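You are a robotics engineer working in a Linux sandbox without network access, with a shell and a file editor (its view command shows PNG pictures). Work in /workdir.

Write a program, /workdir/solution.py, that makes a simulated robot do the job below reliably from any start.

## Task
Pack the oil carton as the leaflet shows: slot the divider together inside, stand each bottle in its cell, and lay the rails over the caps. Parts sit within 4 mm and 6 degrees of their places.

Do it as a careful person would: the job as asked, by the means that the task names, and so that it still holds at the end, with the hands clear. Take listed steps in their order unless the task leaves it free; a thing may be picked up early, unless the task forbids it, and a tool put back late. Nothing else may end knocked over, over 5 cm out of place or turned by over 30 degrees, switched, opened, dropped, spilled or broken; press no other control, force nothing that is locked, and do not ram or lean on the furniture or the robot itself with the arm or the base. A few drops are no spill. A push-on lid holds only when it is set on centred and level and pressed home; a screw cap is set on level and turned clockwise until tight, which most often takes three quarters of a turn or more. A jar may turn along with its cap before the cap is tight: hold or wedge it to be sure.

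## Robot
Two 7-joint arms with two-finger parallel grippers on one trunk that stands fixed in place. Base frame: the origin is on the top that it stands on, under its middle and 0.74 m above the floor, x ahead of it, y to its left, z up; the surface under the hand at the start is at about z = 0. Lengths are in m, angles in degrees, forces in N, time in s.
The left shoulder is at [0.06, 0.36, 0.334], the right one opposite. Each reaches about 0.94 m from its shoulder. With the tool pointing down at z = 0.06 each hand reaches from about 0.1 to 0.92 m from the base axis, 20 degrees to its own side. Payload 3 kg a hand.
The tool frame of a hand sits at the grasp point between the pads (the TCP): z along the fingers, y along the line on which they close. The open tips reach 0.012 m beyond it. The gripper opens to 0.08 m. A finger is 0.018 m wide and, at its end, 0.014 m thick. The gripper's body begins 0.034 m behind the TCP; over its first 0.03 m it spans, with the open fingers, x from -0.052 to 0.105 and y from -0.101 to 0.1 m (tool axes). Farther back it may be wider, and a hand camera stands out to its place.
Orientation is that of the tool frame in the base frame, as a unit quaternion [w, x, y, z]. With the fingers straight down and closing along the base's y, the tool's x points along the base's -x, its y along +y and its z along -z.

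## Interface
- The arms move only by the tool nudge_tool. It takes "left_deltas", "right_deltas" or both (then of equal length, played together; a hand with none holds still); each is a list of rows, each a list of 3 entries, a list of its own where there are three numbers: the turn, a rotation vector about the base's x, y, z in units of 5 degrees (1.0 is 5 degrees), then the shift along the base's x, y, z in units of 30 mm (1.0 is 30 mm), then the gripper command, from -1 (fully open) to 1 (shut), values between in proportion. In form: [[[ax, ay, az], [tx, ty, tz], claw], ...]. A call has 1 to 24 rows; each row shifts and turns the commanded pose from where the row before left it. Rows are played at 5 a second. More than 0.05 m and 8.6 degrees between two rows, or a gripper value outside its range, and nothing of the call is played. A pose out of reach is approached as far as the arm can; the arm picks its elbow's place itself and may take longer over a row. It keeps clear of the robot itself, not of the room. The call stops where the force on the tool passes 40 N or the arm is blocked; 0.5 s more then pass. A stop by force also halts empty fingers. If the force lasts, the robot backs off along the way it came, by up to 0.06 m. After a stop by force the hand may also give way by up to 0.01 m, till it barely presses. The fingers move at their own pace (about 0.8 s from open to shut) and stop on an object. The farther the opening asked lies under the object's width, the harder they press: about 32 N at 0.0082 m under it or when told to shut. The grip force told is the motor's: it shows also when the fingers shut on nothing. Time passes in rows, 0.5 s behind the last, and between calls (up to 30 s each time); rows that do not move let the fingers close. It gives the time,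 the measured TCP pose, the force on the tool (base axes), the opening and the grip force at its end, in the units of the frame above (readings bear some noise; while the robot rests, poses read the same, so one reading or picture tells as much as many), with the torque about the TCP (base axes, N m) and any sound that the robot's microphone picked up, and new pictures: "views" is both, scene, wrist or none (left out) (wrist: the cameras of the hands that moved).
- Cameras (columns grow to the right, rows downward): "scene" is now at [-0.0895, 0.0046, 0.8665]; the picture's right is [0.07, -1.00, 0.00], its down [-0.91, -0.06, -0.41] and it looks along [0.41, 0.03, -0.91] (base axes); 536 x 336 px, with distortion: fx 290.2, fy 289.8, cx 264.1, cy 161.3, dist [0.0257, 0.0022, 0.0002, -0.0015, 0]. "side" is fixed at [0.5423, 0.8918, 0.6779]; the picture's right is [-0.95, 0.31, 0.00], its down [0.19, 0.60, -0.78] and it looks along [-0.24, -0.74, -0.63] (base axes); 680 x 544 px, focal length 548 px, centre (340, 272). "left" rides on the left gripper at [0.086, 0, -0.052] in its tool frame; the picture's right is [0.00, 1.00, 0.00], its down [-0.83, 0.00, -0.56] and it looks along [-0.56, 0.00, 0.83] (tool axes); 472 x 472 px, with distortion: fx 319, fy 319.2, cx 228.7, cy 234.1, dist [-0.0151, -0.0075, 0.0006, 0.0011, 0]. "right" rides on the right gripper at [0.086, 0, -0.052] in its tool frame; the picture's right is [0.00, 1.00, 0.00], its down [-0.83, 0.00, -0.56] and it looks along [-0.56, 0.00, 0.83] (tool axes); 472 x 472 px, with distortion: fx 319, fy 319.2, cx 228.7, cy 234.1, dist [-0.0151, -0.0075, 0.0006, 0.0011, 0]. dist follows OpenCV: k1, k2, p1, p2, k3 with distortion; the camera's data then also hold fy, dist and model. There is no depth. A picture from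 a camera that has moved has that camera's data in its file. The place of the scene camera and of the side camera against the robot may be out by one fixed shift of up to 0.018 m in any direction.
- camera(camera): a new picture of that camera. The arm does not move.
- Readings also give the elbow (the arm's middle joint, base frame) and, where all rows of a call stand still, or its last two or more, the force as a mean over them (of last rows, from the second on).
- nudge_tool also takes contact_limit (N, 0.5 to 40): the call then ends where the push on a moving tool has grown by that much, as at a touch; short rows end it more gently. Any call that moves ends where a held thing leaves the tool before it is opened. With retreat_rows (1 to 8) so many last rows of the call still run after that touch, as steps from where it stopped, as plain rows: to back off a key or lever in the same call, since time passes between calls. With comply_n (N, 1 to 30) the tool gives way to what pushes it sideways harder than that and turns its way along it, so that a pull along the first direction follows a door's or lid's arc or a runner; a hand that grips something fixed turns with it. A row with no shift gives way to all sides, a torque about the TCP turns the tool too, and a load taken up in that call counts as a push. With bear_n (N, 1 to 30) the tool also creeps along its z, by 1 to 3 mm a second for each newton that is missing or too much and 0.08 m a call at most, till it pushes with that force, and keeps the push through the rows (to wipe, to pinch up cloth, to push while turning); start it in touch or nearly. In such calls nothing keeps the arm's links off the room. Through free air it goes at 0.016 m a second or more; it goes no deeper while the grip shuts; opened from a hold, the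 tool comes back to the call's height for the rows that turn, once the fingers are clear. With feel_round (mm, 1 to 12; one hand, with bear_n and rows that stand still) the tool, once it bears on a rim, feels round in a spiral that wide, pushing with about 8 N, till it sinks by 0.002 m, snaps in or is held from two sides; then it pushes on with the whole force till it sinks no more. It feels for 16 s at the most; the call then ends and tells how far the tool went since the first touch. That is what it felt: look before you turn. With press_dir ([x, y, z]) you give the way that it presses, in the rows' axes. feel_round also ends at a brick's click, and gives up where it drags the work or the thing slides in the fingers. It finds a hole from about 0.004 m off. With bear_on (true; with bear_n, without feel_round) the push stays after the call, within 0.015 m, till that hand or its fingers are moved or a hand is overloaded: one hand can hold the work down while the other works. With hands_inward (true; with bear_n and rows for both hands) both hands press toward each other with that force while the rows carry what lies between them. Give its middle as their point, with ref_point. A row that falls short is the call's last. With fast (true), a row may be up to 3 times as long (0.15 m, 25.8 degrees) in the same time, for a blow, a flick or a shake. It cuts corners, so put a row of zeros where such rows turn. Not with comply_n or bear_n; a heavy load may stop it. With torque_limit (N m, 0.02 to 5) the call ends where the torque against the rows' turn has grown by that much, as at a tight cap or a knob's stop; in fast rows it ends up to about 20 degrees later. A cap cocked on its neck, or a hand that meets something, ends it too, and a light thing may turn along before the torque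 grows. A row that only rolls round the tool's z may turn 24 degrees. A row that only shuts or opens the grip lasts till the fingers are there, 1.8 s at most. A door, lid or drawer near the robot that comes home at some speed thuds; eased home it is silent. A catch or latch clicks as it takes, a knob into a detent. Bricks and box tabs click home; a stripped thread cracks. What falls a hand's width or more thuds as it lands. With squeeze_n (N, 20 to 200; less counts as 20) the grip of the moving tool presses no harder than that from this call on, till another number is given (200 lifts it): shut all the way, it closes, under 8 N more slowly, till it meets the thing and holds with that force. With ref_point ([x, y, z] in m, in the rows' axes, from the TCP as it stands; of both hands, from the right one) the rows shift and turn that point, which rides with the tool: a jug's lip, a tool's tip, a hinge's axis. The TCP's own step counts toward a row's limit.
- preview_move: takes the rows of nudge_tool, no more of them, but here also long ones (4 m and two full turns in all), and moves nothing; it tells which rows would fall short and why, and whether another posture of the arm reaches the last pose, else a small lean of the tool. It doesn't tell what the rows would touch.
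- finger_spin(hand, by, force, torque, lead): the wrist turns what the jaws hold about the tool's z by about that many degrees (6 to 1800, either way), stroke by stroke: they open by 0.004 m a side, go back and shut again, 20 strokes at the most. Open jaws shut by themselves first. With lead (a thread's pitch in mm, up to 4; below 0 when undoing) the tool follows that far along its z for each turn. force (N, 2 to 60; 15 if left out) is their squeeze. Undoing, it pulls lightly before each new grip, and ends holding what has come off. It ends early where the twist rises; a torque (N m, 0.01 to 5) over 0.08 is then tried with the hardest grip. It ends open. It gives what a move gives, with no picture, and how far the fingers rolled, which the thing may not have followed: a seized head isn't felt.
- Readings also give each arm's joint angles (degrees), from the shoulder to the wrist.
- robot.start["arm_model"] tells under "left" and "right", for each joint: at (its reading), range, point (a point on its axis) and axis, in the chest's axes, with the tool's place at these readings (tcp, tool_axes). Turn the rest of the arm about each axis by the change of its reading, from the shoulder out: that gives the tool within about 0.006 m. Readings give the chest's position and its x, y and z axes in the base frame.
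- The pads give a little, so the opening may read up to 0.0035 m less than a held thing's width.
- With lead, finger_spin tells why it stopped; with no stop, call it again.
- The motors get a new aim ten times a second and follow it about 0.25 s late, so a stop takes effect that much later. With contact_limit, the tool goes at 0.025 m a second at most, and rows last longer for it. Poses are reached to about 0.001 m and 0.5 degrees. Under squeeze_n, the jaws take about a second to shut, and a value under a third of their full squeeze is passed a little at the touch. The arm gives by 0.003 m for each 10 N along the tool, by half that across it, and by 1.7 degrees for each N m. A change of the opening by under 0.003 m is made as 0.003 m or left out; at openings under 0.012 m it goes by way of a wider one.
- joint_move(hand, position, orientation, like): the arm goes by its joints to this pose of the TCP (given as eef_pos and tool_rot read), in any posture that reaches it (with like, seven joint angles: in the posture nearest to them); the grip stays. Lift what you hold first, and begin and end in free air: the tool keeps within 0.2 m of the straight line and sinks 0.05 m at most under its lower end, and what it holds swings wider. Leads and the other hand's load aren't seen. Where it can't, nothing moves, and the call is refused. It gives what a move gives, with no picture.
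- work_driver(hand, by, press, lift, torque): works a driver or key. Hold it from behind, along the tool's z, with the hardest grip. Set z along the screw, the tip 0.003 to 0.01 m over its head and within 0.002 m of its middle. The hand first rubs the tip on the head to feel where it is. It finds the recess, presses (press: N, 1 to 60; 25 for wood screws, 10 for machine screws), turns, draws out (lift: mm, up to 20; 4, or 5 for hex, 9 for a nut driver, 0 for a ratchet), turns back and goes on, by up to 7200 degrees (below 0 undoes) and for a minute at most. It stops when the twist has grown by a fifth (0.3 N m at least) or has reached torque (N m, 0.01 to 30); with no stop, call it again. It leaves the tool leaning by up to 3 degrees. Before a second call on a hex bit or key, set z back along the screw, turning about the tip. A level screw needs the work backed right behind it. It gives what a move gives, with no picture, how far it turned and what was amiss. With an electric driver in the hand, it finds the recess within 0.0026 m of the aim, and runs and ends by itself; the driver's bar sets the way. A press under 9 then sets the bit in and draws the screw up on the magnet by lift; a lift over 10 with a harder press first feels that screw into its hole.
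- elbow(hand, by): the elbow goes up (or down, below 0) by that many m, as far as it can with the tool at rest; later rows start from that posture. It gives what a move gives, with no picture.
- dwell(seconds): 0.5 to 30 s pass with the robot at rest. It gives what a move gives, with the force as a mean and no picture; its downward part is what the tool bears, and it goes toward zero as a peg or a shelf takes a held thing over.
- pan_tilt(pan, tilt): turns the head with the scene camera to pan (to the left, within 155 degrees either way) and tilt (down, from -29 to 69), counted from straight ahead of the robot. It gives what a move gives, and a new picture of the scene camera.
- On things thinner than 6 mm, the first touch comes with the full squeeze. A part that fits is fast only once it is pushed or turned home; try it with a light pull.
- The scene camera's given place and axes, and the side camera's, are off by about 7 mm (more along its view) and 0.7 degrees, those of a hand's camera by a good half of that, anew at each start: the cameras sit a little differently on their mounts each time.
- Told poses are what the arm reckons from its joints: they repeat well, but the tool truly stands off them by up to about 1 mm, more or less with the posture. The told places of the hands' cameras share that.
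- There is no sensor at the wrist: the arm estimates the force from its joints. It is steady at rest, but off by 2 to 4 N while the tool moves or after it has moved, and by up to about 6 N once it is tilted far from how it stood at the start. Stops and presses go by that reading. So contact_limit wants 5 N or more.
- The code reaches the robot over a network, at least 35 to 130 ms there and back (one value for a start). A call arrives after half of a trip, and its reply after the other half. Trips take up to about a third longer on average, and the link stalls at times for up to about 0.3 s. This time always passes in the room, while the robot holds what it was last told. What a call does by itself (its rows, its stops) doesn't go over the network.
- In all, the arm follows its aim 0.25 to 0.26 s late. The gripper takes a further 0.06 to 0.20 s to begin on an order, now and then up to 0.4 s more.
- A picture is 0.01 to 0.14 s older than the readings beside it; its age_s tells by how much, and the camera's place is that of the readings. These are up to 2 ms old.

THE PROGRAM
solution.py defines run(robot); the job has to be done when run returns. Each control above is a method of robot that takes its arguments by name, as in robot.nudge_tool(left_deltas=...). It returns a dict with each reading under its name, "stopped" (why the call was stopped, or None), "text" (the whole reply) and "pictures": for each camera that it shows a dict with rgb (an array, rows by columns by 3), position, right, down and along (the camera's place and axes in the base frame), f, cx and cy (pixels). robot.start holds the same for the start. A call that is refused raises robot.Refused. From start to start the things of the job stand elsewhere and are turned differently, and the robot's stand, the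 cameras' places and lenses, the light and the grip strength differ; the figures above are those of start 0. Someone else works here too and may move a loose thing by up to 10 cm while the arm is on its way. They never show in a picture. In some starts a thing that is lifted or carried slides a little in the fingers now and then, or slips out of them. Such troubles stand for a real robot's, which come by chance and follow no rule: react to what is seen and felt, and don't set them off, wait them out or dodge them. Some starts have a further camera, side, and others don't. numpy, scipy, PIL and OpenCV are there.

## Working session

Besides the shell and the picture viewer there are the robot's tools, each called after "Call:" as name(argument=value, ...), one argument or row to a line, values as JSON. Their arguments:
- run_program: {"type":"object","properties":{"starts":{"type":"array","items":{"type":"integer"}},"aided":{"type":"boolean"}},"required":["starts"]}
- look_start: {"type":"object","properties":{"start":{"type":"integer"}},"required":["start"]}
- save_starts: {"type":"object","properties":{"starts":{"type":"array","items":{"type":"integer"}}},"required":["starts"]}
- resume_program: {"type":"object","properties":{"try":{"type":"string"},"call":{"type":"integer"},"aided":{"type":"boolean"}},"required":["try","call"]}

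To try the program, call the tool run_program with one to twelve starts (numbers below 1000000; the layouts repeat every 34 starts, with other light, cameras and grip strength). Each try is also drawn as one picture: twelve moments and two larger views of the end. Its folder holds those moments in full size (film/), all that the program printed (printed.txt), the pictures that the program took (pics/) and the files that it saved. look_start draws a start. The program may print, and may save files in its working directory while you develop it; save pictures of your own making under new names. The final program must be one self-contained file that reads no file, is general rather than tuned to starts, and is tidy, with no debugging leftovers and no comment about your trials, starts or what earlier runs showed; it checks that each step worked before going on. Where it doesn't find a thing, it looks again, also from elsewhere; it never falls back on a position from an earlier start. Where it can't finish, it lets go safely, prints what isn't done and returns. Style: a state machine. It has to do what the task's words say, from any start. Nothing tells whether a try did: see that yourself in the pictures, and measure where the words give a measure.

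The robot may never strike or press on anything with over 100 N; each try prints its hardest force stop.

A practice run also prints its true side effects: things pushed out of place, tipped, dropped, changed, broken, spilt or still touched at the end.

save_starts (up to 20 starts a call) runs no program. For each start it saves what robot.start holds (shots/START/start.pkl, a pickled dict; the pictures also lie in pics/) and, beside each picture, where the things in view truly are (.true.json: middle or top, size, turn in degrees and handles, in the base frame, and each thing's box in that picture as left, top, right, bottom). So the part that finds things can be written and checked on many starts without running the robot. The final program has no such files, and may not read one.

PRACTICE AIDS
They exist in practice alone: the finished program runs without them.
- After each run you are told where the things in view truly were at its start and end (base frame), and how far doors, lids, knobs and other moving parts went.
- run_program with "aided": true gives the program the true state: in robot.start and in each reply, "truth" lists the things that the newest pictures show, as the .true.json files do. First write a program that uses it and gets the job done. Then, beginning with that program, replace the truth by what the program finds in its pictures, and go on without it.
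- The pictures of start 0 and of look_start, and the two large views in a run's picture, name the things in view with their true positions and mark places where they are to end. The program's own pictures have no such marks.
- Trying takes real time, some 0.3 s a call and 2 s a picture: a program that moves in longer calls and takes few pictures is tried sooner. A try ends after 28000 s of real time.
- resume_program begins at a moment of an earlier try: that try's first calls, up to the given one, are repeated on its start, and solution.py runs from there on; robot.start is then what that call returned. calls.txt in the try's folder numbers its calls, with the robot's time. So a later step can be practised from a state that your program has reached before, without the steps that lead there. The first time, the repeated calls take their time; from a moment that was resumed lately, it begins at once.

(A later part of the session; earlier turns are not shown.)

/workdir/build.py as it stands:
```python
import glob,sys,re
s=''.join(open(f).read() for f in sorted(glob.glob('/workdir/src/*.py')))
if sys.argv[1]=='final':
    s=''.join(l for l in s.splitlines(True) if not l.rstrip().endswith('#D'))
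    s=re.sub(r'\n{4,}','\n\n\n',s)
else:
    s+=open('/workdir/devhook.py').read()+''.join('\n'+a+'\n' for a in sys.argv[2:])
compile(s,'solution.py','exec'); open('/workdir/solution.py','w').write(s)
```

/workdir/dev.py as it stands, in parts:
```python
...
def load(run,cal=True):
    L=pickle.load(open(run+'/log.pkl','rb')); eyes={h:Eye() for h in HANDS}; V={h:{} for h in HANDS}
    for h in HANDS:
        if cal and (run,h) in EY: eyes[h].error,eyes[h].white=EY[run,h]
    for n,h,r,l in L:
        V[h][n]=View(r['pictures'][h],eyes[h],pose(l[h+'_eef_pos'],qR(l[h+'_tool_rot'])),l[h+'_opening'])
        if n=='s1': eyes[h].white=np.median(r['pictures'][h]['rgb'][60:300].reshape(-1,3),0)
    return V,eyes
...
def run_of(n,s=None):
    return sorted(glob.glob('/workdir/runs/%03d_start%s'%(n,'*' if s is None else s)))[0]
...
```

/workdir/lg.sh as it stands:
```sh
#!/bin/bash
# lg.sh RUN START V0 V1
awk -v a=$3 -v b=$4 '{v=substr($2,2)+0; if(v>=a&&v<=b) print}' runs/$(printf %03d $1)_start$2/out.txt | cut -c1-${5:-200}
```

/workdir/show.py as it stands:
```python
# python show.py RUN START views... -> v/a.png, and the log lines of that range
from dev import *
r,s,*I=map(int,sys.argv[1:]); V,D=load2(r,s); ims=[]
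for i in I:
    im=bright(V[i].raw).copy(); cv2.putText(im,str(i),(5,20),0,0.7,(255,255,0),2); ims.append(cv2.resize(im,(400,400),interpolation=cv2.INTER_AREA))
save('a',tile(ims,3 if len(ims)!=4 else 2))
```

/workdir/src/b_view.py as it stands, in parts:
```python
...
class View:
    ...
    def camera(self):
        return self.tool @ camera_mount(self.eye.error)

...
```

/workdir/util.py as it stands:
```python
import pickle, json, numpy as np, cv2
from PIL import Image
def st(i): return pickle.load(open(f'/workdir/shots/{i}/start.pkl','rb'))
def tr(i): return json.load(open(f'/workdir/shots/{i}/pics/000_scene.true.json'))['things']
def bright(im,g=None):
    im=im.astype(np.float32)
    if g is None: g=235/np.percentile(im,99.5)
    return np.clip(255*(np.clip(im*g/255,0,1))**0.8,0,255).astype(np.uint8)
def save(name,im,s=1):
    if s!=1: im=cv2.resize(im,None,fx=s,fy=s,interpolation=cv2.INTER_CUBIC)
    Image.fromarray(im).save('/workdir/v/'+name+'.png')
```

```bash
cd /workdir && cat > t16.py <<'E'
from dev import *
for s in (142,166,164):
    D=pickle.load(open(run_of(14,s)+'/dev.pkl','rb'))
    for i,(c,n,k,r) in enumerate(D['log']):
        if k.get('squeeze_n')==20:
            h='left' if 'left_deltas' in k else 'right'
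            print(s,c,h,r[h+'_opening'],r[h+'_grasp_force'],r.get('heard'), np.round(r[h+'_eef_pos'],4))
E
OMP_NUM_THREADS=1 python t16.py; head -5 runs/014_start142/calls.txt; sed -n 440,450p runs/014_start142/calls.txt | cut -c1-150; cat probe.py | head -40
```

```text
142 413 left 0.0295 20.7 None [0.41 0.38 0.02]
142 434 left 0.0281 21.1 None [ 0.24 -0.24  0.02]
142 549 left 0.0274 20.8 None [0.23 0.51 0.02]
166 463 left 0.0289 22.5 None [0.31 0.24 0.02]
166 487 right 0.027 22.5 crack [0.29 0.18 0.02]
164 440 left 0.0298 18.1 None [0.39 0.21 0.02]
164 463 right 0.0298 17.7 None [ 0.29 -0.63  0.02]
164 485 left 0.03 17.4 None [0.23 0.37 0.02]
164 503 left 0.0298 17.0 None [0.44 0.33 0.02]
164 531 left 0.03 17.4 None [0.44 0.33 0.02]
1 1.2 s nudge_tool
2 2.5 s nudge_tool
3 5.0 s joint_move
4 6.8 s joint_move
5 6.8 s camera
440 550.6 s nudge_tool
441 553.5 s nudge_tool
442 554.3 s nudge_tool
443 554.3 s camera
444 555.5 s nudge_tool
445 556.5 s nudge_tool
446 557.4 s nudge_tool
447 557.5 s camera
448 568.8 s joint_move
449 571.7 s joint_move
450 573.4 s joint_move

def dev_run(robot):
    out = open('out.txt', 'w'); DEV['out'] = out
    job = Job(robot); DEV['job'] = job; job.wake()
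    L, R = job.arms
    def pv(arm, goal, n=20, full=False):
        shift, twist = goal[:3, 3] - arm.tool[:3, 3], turn_vector(goal[:3, :3] @ arm.tool[:3, :3].T)
        r = robot.preview_move(**{arm.name + '_deltas': [[(twist / n / 5).tolist(), (shift / n / 0.03).tolist(), -1]] * n})
        print(arm.name, arm.tool[:3, 3], '->', goal[:3, 3], {k: v for k, v in r.items() if k != 'text'} if full else '', r['text'][:420], file=out, flush=True)
    def jm(arm, place, yaw, tilt=0):
        q, ok = arm.chain.solve(tool_pose(place, yaw, tilt)[None]); r = arm.swing(q[0])
        print('JM', arm.name, place, yaw, tilt, q[0].round(), ok, r, 'room', job.space(arm).room(q, hand_points(0.08)), file=out, flush=True); return r
    job.scene.leaflet = np.array([0.52, 0.0])
    job.go(R, job.parked(R))
    for yaw in (0, 90, 180):
        jm(L, (0.3, 0, 0.25), yaw)
        pv(L, shifted(L.tool, (-0.3, 0, 0)), full=yaw == 0)
        jm(L, (0.3, -0.15, 0.25), yaw)
        pv(L, shifted(L.tool, (-0.3, 0, 0)))
        pv(L, shifted(L.tool, (0, -0.3, 0)))
        for place in ((0.35, -0.29, 0.21), (0.28, -0.29, 0.21), (0.22, -0.29, 0.21), (0.16, -0.18, 0.21), (0.13, -0.18, 0.21), (0.1, -0.18, 0.21), (0.07, -0.18, 0.21)):
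            jm(L, place, yaw)
    jm(L, (0.35, 0.2, 0.3), 0)
    job.go(L, job.parked(L))
    jm(R, (0.36, -0.36, 0.3), 0, 60)
    pv(R, shifted(R.tool, (-0.3, 0, 0)))
    jm(R, (0.3, -0.36, 0.2), 0, 60)
    pv(R, shifted(R.tool, (-0.2, 0, -0.0)))
    jm(R, (0.3, -0.36, 0.12), 0, 45)
    pv(R, shifted(R.tool, (-0.2, 0, -0.0)))
```

```bash
cd /workdir && cat > solution.py <<'E'
import numpy as np
def run(robot):
    h='right'
    def claw(o): return 1-2*o/0.08
    def show(tag,r): print(tag, round(r[h+'_opening']*1000,1), r[h+'_grasp_force'], np.round(r[h+'_eef_pos'],4)[2], r.get('heard'), r.get('stopped'), flush=True)
    def go(tag,dz,o,n=2,**k):
        r=robot.nudge_tool(**{h+'_deltas':[[[0,0,0],[0,0,dz/n/0.03],claw(o)]]*n},**k); show(tag,r); return r
    show('start',robot.start)
    for o in (0.0305,0.0300,0.0296,0.0292):
        go('grip %.4f'%o,0,o,squeeze_n=20)
        r=go(' up',0.02,o,4)
        go(' wait',0,o,5)
        robot.camera(camera=h)
        go(' down',-0.02,o,4)
        go(' open',0,0.04)
E
sed -n 484,489p runs/014_start166/calls.txt
```

```text
484 668.4 s camera
485 669.2 s nudge_tool
486 670.8 s nudge_tool
487 672.1 s nudge_tool
488 672.2 s camera
489 674.4 s nudge_tool
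```

Call:
resume_program(
  try="014_start166",
  call=486,
)

```text
start 166: the program ran to its end; ended at 698 s after 24 calls; force stops 0; side effects: none; picture: runs/015_start166/film.png
truly, at the start (base frame, m): oil carton middle [0.314, -0.18, 0.038], turned -90.0 degrees; short strip middle [0.382, -0.023, 0.039], turned -179.0 degrees; short strip middle [0.382, 0.012, 0.039], turned -179.0 degrees; short strip middle [0.381, 0.047, 0.039], turned -179.0 degrees; long strip middle [0.381, 0.082, 0.039], turned -179.0 degrees; long strip middle [0.38, 0.117, 0.039], turned -179.0 degrees; blue oil bottle middle [0.24, -0.005, 0.048], turned -135.0 degrees; green oil bottle middle [0.189, -0.458, 0.048], turned 25.0 degrees; green oil bottle middle [0.174, -0.165, 0.048], turned -58.0 degrees; blue oil bottle middle [0.285, -0.368, 0.048], turned 51.0 degrees; orange oil bottle middle [0.082, -0.47, 0.048], turned 61.0 degrees; orange oil bottle middle [0.191, -0.347, 0.048], turned 165.0 degrees; orange oil bottle middle [0.399, -0.428, 0.048], turned 73.0 degrees; orange oil bottle middle [0.58, -0.483, 0.048], turned -157.0 degrees; blue oil bottle middle [0.434, -0.182, 0.048], turned -77.0 degrees; green oil bottle middle [0.363, -0.495, 0.048], turned -6.0 degrees
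truly, at the end (base frame, m): oil carton middle [0.313, -0.179, 0.038], turned -90.0 degrees; short strip middle [0.313, -0.179, 0.037], turned -180.0 degrees; short strip middle [0.313, -0.13, 0.037], turned -180.0 degrees; short strip middle [0.314, -0.228, 0.037], turned -179.0 degrees; long strip middle [0.289, -0.179, 0.037], turned 90.0 degrees; long strip middle [0.338, -0.179, 0.037], turned 90.0 degrees; blue oil bottle middle [0.265, -0.252, 0.054], turned 165.0 degrees; green oil bottle middle [0.263, -0.155, 0.054], turned 55.0 degrees; green oil bottle middle [0.362, -0.153, 0.054], turned -58.0 degrees; blue oil bottle middle [0.362, -0.105, 0.054], turned 21.0 degrees; orange oil bottle middle [0.313, -0.154, 0.054], turned 166.0 degrees; orange oil bottle middle [0.313, -0.105, 0.054], turned -124.0 degrees; orange oil bottle middle [0.313, -0.252, 0.054], turned 118.0 degrees; orange oil bottle middle [0.314, -0.203, 0.054], turned -36.0 degrees; blue oil bottle middle [0.362, -0.252, 0.054], turned -47.0 degrees; green oil bottle middle [0.264, -0.203, 0.054], turned 39.0 degrees
start 42.2 0.0 0.0165 None None
grip 0.0305 30.8 1.7 0.0165 None None
 up 30.8 2.0 0.0367 None None
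 wait 30.8 2.0 0.0365 None None
 down 30.8 1.8 0.0166 None None
 open 39.9 0.1 0.0165 None None
grip 0.0300 30.8 2.4 0.0165 None None
 up 30.8 2.0 0.0368 None None
 wait 30.8 2.3 0.0366 None None
 down 30.8 2.4 0.0166 None None
 open 39.9 0.0 0.0165 None None
grip 0.0296 30.8 4.5 0.0166 None None
 up 30.8 4.8 0.0368 None None
 wait 30.8 4.7 0.0366 None None
 down 30.8 4.8 0.0165 None None
 open 40.7 0.1 0.0164 None None
grip 0.0292 30.4 6.6 0.0164 None None
 up 30.4 6.5 0.0368 None None
 wait 30.4 6.3 0.0365 None None
 down 30.4 6.1 0.017 None None
 open 39.5 0.0 0.0169 None None
```

```bash
cd /workdir && sed -i 's/for o in (0.0305,0.0300,0.0296,0.0292)/for o in (0.028,0.0275,0.027,0.027,0.0265,0.026,0.028)/; s/        go(. wait.,0,o,5)/        go(" wait",0,o,15)/' solution.py && cat solution.py | tail -9
```

```text
        r=robot.nudge_tool(**{h+'_deltas':[[[0,0,0],[0,0,dz/n/0.03],claw(o)]]*n},**k); show(tag,r); return r
    show('start',robot.start)
    for o in (0.028,0.0275,0.027,0.027,0.0265,0.026,0.028):
        go('grip %.4f'%o,0,o,squeeze_n=20)
        r=go(' up',0.02,o,4)
        go(" wait",0,o,15)
        robot.camera(camera=h)
        go(' down',-0.02,o,4)
        go(' open',0,0.04)
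```

Call:
resume_program(
  try="014_start166",
  call=486,
)

```text
start 166: the program ran to its end; ended at 734 s after 42 calls; force stops 0; side effects: none; picture: runs/016_start166/film.png
truly, at the start (base frame, m): oil carton middle [0.314, -0.18, 0.038], turned -90.0 degrees; short strip middle [0.382, -0.023, 0.039], turned -179.0 degrees; short strip middle [0.382, 0.012, 0.039], turned -179.0 degrees; short strip middle [0.381, 0.047, 0.039], turned -179.0 degrees; long strip middle [0.381, 0.082, 0.039], turned -179.0 degrees; long strip middle [0.38, 0.117, 0.039], turned -179.0 degrees; blue oil bottle middle [0.24, -0.005, 0.048], turned -135.0 degrees; green oil bottle middle [0.189, -0.458, 0.048], turned 25.0 degrees; green oil bottle middle [0.174, -0.165, 0.048], turned -58.0 degrees; blue oil bottle middle [0.285, -0.368, 0.048], turned 51.0 degrees; orange oil bottle middle [0.082, -0.47, 0.048], turned 61.0 degrees; orange oil bottle middle [0.191, -0.347, 0.048], turned 165.0 degrees; orange oil bottle middle [0.399, -0.428, 0.048], turned 73.0 degrees; orange oil bottle middle [0.58, -0.483, 0.048], turned -157.0 degrees; blue oil bottle middle [0.434, -0.182, 0.048], turned -77.0 degrees; green oil bottle middle [0.363, -0.495, 0.048], turned -6.0 degrees
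truly, at the end (base frame, m): oil carton middle [0.313, -0.179, 0.038], turned -90.0 degrees; short strip middle [0.313, -0.179, 0.037], turned -180.0 degrees; short strip middle [0.313, -0.13, 0.037], turned -180.0 degrees; short strip middle [0.314, -0.228, 0.037], turned -179.0 degrees; long strip middle [0.289, -0.179, 0.037], turned 90.0 degrees; long strip middle [0.338, -0.179, 0.037], turned 90.0 degrees; blue oil bottle middle [0.265, -0.252, 0.054], turned 165.0 degrees; green oil bottle middle [0.263, -0.155, 0.054], turned 55.0 degrees; green oil bottle middle [0.362, -0.153, 0.054], turned -58.0 degrees; blue oil bottle middle [0.362, -0.105, 0.054], turned 21.0 degrees; orange oil bottle middle [0.313, -0.154, 0.054], turned 166.0 degrees; orange oil bottle middle [0.313, -0.105, 0.054], turned -124.0 degrees; orange oil bottle middle [0.313, -0.252, 0.054], turned 118.0 degrees; orange oil bottle middle [0.314, -0.203, 0.054], turned -36.0 degrees; blue oil bottle middle [0.362, -0.252, 0.054], turned -47.0 degrees; green oil bottle middle [0.264, -0.203, 0.054], turned 39.0 degrees
start 42.2 0.0 0.0165 None None
grip 0.0280 30.4 8.2 0.0165 None None
 up 30.4 8.5 0.0367 None None
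 wait 30.4 8.5 0.0365 None None
 down 30.4 8.3 0.0167 None None
 open 40.3 0.1 0.0165 None None
grip 0.0275 30.0 12.2 0.0166 None None
 up 30.0 11.8 0.037 None None
 wait 30.0 12.1 0.037 None None
 down 30.0 12.1 0.0168 None None
 open 40.3 0.1 0.0166 None None
grip 0.0270 30.0 12.7 0.0167 None None
 up 30.0 12.4 0.0365 None None
 wait 30.0 11.9 0.0364 None None
 down 30.0 13.1 0.0163 None None
 open 40.3 0.0 0.0162 None None
grip 0.0270 30.0 12.3 0.0162 None None
 up 30.0 13.0 0.0368 None None
 wait 30.0 12.6 0.0367 None None
 down 30.0 12.4 0.0165 None None
 open 40.3 0.2 0.0164 None None
grip 0.0265 30.0 12.8 0.0164 None None
 up 30.0 12.9 0.0367 None None
 wait 30.0 12.9 0.0365 None None
 down 30.0 13.3 0.0164 None None
 open 40.3 0.0 0.0163 None None
grip 0.0260 30.0 12.7 0.0164 None None
 up 30.0 12.7 0.0365 None None
 wait 30.0 12.7 0.0362 None None
 down 30.0 13.2 0.0166 None None
 open 39.9 0.0 0.0165 None None
grip 0.0280 30.0 7.4 0.0165 None None
 up 30.0 7.5 0.0365 None None
 wait 30.0 7.5 0.0363 None None
 down 30.0 8.0 0.0164 None None
 open 40.3 0.0 0.0163 None None
```

```bash
cd /workdir
OMP_NUM_THREADS=1 python build.py dev; ./lg.sh 14 137 106 125 170; ./lg.sh 14 160 117 123 170; OMP_NUM_THREADS=1 python show.py 14 137 109 110 111 112 113 114; cp v/a.png v/b.png; OMP_NUM_THREADS=1 python show.py 14 160 119 120 121
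```

```text
#402 v106 overlook [-0.35 -0.   -0.09] 1.0 [0.1  0.11 0.08]
#402 v106 sight blue 1.0 [-0.38  0.4   0.  ] [0. 0. 0.]
#402 v106 sight blue 0.92 [-1.42  1.46  0.  ] [0. 0. 0.]
#402 v106 sight blue 0.94 [ 0.44 -0.6   0.  ] [0. 0. 0.]
#402 v106 sight blue 0.75 [2.44 0.24 0.  ] [0. 0. 0.]
#402 v106 sight green 1.0 [-0.31  0.53  0.  ] [0. 0. 0.]
#402 v106 sight green 0.79 [0.09 0.87 0.  ] [0. 0. 0.]
#402 v106 sight green 0.87 [0.12 0.06 0.  ] [0. 0. 0.]
#402 v106 sight green 0.69 [1.07 1.07 0.  ] [0. 0. 0.]
#402 v106 sight orange 1.0 [-0.32  0.99  0.  ] [0. 0. 0.]
#402 v106 sight orange 1.0 [-1.15  0.24  0.  ] [0. 0. 0.]
#402 v106 sight orange 0.95 [0.78 0.05 0.  ] [0. 0. 0.]
#402 v106 sight orange 0.85 [1.07 0.08 0.  ] [0. 0. 0.]
#402 v106 -- CHOOSE
#402 v106 plan rail left 6.8 hold 16 [ 307.86 -336.87] [61. 54. 11. 57.  6. 83. 46.] slot
#405 v107 sight rail 1.0 [-0.62  0.17  0.  ] [ 0.    0.   -0.03]
#407 v108 sight rail 1.0 [ 0.18 -0.11  0.  ] [0.   0.   0.04]
#410 v108 grip [-0.17  0.28 -0.17] 0.028
#412 v109 route left 2 [61.  54.9 11.7 56.4  5.1 83.2 46. ] [ 55.21 -13.93  15.54 156.84   3.05  56.64  -5.51]
#415 v109 -- INSERT
#416 v110 shifts [27.6   0.25 62.86] 0.63
#416 v110 held 0.57 [-14.07  -0.07 -11.73] [-0.15 30.72 -0.27] 28.0
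#416 v110 route left 2 [ 55.2 -13.8  15.5 156.7   3.1  56.8  -5.5] [  56.46  -15.35   14.39  157.81    4.5    47.91 -186.09]
#419 v110 -- INSERT
#420 v111 shifts [20.48  1.28 55.96] 0.64
#420 v111 held 0.66 [-12.43   0.12 -18.54] [-0.24 21.2  -0.61] 27.8
#422 v111 -- INSERT
#423 v112 shifts [20.1   1.76 56.17] 0.76
#423 v112 held 0.78 [-12.61   0.35 -18.82] [-0.32 21.03 -0.87] 27.8
#423 v112 carton False [0.44 0.14 0.05] 1.0 [0.45 0.14 0.05] 1.0 [ 5.85 19.13  0.08]
#423 v112 sight blue 0.96 [-0.26  0.09  0.  ] [0. 0. 0.]
#427 v113 shifts [20.34  2.09 56.33] 0.53
#427 v113 held 0.68 [-13.61  -0.22 -18.25] [-0.56 21.01 -1.45] 28.0
#427 v113 at seat [-0.65 -0.47  1.07] [-0.08 -0.05 -0.57]
#431 v114 carton True [0.34 0.15 0.08] 1.0 [0.34 0.17 0.08] 1.0 [0.12 0.29 0.08]
#431 v114 sight rail 0.9 [78.93 -0.21 -5.6 ] [-0.3  -1.87 -0.26]
#431 v114 BADLY SEATED
#431 v114 -- CHOOSE
#431 v114 plan rail left 10.0 hold 24 [151.08 127.13] [ 56. -21.  15. 164.   3.  67.  -7.] slot
#434 v115 sight rail 0.86 [-3.73 -0.2   0.  ] [0.   0.   0.44]
#436 v116 sight rail 0.86 [0.3  0.08 0.  ] [ 0.    0.   -0.03]
#439 v116 grip [ 0.06  0.14 -0.34] 0.0278
#443 v117 -- INSERT
#444 v118 shifts [0.02 0.2  0.02] 0.74
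#444 v118 held 0.74 [0. 0. 0.] [0. 0. 0.] 27.7
#444 v118 carton True [-0.25  0.05 -0.05] 1.0 [-0.25  0.05 -0.06] 1.0 [0.11 0.15 0.1 ]
#448 v119 shifts [0.71 0.26 3.97] 0.86
#448 v119 held 0.98 [ 0.39 -0.04  1.12] [ 0.01 -0.03  0.12] 27.5
#448 v119 at seat [-0.11 -0.1   1.64] [0.21 0.02 0.35]
#452 v120 carton True [ 0.16 -0.09  0.01] 1.0 [ 0.16 -0.09  0.01] 1.0 [0.09 0.1  0.07]
#452 v120 sight rail 0.75 [ 0.13 -1.22  0.  ] [ 0.    0.   -0.48]
#452 v120 -- CHOOSE
#452 v120 plan rail left 8.0 hold 24 [229.36 554.14] [-37. -21. -10. 164. -10.  65.  -5.] slot
#455 v121 sight rail 1.0 [ 0.01 -0.75  0.  ] [0.  0.  0.1]
#457 v122 sight rail 1.0 [-0.2  -0.23  0.  ] [ 0.    0.   -0.07]
#460 v122 grip [ 0.37 -0.37 -0.14] 0.0299
#464 v123 -- INSERT
#465 v124 shifts [0.01 0.06 0.08] 1.0
#465 v124 held 1.0 [0. 0. 0.] [0. 0. 0.] 29.9
#465 v124 carton True [ 0.27 -0.06 -0.04] 1.0 [ 0.33 -0.07 -0.05] 1.0 [0.3  0.16 0.13]
#469 v125 shifts [0.2  0.29 1.12] 1.0
#469 v125 held 1.0 [0. 0. 0.] [0. 0. 0.] 29.9
#469 v125 at seat [0.61 0.35 0.41] [ 0.11 -0.19  0.05]
#442 v117 sight rail 1.0 [-1.01 -0.26  0.  ] [0.   0.   0.01]
#444 v118 sight rail 0.7 [0.29 0.64 0.  ] [ 0.   0.  -0.4]
#447 v118 grip [ 0.12 -0.38 -0.18] 0.0282
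#451 v119 -- INSERT
#452 v120 shifts [0.1  0.28 0.45] 0.6
#452 v120 held 0.6 [0. 0. 0.] [0. 0. 0.] 28.2
#452 v120 carton True [ 0.1   0.29 -0.29] 1.0 [ 0.24  0.28 -0.35] 1.0 [0.52 0.1  0.13]
#456 v121 shifts [0.07 0.16 0.34] 0.65
#456 v121 held 0.65 [0. 0. 0.] [0. 0. 0.] 28.2
#456 v121 at seat [0.27 0.01 0.31] [-0.08  0.1   0.  ]
#460 v122 carton True [-0.28 -0.04 -0.04] 0.97 [-0.29 -0.05 -0.04] 0.97 [0.11 0.09 0.08]
#460 v122 sight rail 0.76 [-0.93 -0.59  0.  ] [ 0.    0.   -0.19]
#460 v122 -- CHOOSE
#460 v122 -- INSPECT
#462 v123 overlook [-0.01 -0.25 -0.12] 1.0 [19.97  1.07  0.66]
#462 v123 sight rail 1.0 [ 0.4  -0.89  0.  ] [0.   0.   0.02]
#462 v123 sight rail 1.0 [ 0.4  -0.89  0.  ] [0.   0.   0.02]
#462 v123 sight rail 1.0 [-0.17 -0.11  0.  ] [ 0.    0.   -0.11]
#462 v123 sight rail 1.0 [-0.81 -0.5   0.  ] [0.   0.   0.06]
#462 v123 -- CHOOSE
#462 v123 -- FINISH
#463 v123 END cpu 78 time [591.6]
```

View /workdir/v/b.png

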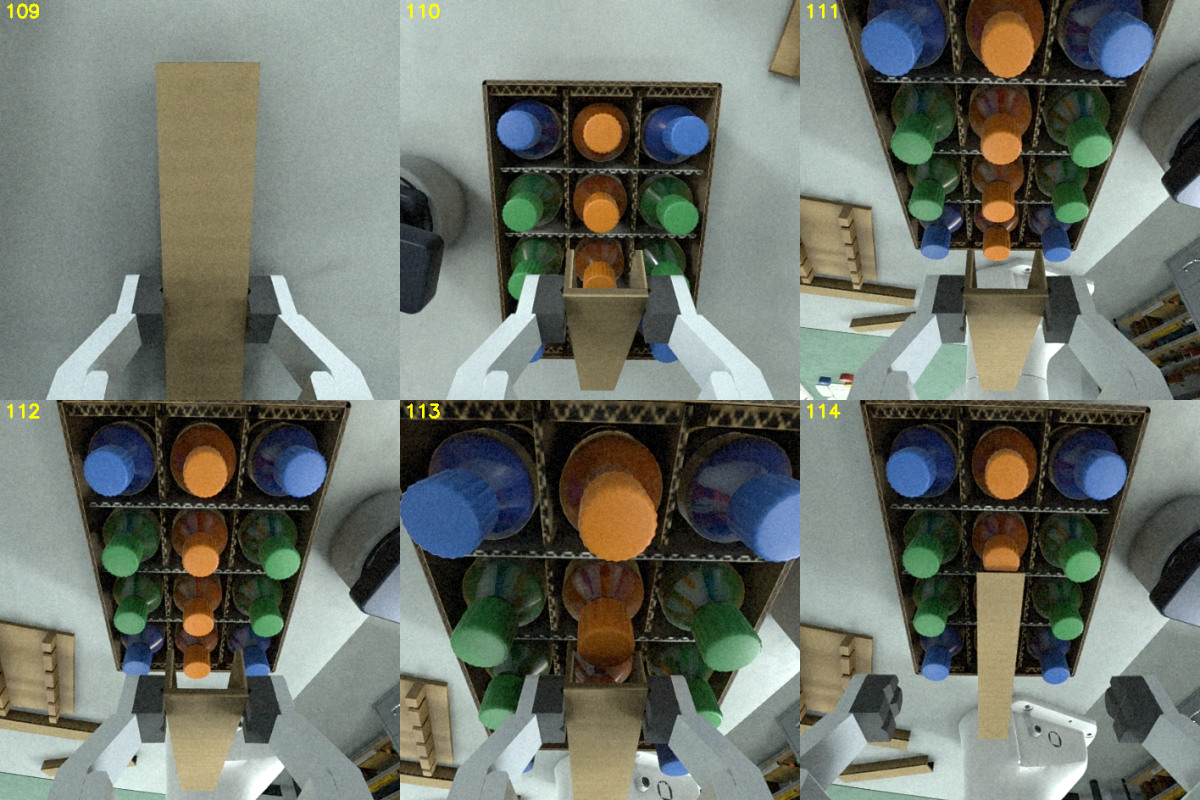

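View /workdir/v/a.png

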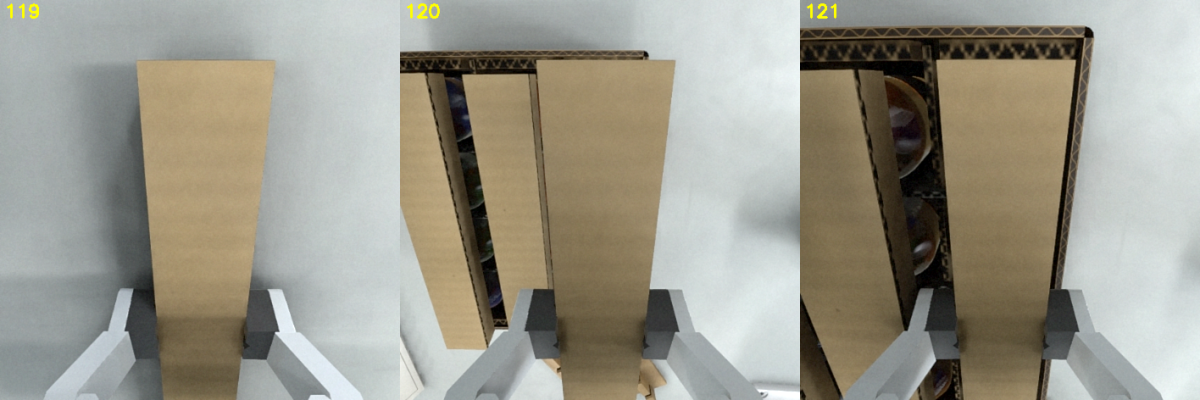

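```bash
cd /workdir && ./lg.sh 14 159 80 112 150; OMP_NUM_THREADS=1 python show.py 14 159 84 85 86 87 88 89 90 91 92
```

```text
#263 v80 carton True [ 0.01  0.32 -0.04] 0.97 [-0.06  0.49 -0.06] 0.97 [0.31 0.38 0.19]
#263 v80 sight blue 0.92 [ 1.09 -0.41  0.  ] [ 0.  0. -0.]
#263 v80 -- CHOOSE
#263 v80 plan green right 2.3 hold 0 [ 537.64 -378.17] [ -2.   3.  -1. 133.   3.  54.  10.] slot
#267 v81 sight green 1.0 [-0.62  0.54  0.  ] [0. 0. 0.]
#269 v82 sight green 0.98 [ 0.41 -0.34  0.  ] [0. 0. 0.]
#272 v82 grip [0.02 0.15 0.31] 0.0215
#274 v83 NOTE nudge_tool {'stopped': 'stopped in row 6 (right hand): the held thing left the tool; the commanded pose is now the measured one', 'stopp
#274 v83 -- LOST
#274 v83 LOST green [ 537.3 -378.1  197.8] 0.0
#278 v85 -- SURVEY
#291 v91 find_carton (array([302.75,  23.41,  92.97]), np.float64(0.95))
#291 v91 -- LOCATE
#291 v91 survey [302.75  23.41  92.97] [354.47 252.25 -11.3 ] [0.5  0.01 2.27] 0.752 gggoooorrrr
#291 v91 -- CHOOSE
#291 v91 -- SEARCH
#293 v92 overlook [-0.44  0.1   0.06] 0.92 [0.1  0.14 0.09]
#293 v92 search blue ('blue', np.True_)
#293 v92 search blue ('blue', np.True_)
#293 v92 search blue ('blue', np.True_)
#293 v92 search blue ('blue', np.True_)
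#293 v92 -- CHOOSE
#293 v92 plan rail left 7.8 hold 25 [297.5 411.6] [ -3. -22.  -2. 165. -13.  63. -14.] [0.42 0.45]
#296 v93 sight rail 1.0 [0.04 0.76 0.  ] [ 0.    0.   -0.15]
#298 v94 sight rail -2.35 [-87.75   4.53   0.  ] [ 0.    0.   -2.46]
#299 v94 -- SURVEY
#313 v100 find_carton (array([302.76,  23.39,  92.99]), np.float64(0.96))
#313 v100 -- LOCATE
#313 v100 survey [302.76  23.39  92.99] [354.47 252.25 -11.3 ] [0.5  0.01 2.27] 0.752 ggggoooorrrr
#313 v100 -- CHOOSE
#313 v100 plan rail left 11.3 hold 30 [236.19 404.24] [  2. -25.  -4. 168. -11.  65. -11.] [0.55 0.53]
#316 v101 sight rail 1.0 [-0.57  0.09  0.  ] [ 0.    0.   -0.36]
#318 v102 sight rail 1.0 [-0.95  0.26  0.  ] [ 0.  0. -0.]
#321 v102 grip [0.65 0.5  0.12] 0.0297
#325 v103 -- SET_DOWN
#326 v104 shifts [0.05 0.05 0.4 ] 1.0
#326 v104 held 1.0 [0. 0. 0.] [0. 0. 0.] 29.7
#331 v104 -- CHOOSE
#331 v104 plan green right 4.8 hold 0 [179.4   84.26] [ 56.  -0.  17. 138.   9.  50.  37.] [ 0.4  -0.32]
#332 v104 route right 2 [-38.4 -39.1 -11.5 141.1  -7.5  77.6 -25.9] [ 56.05  -0.38  16.94 138.25   9.06  49.83  36.67]
#336 v105 sight green 0.87 [0.57 0.21 0.  ] [0. 0. 0.]
#338 v106 sight green 1.0 [-0.03 -0.04  0.  ] [0. 0. 0.]
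#341 v106 grip [-0.24  0.43  0.26] 0.0217
#345 v107 -- SET_DOWN
#346 v108 shifts [0.03 0.03 0.05] 0.98
#346 v108 held 0.98 [0. 0. 0.] [0. 0. 0.] 21.7
#351 v108 -- CHOOSE
#351 v108 plan green right 2.1 hold 0 [ 503.33 -311.52] [  5.  -1.   1. 139.   1.  52.   5.] slot
#354 v109 sight green 0.48 [0.43 6.3  0.  ] [0. 0. 0.]
#355 v109 -- SURVEY
```

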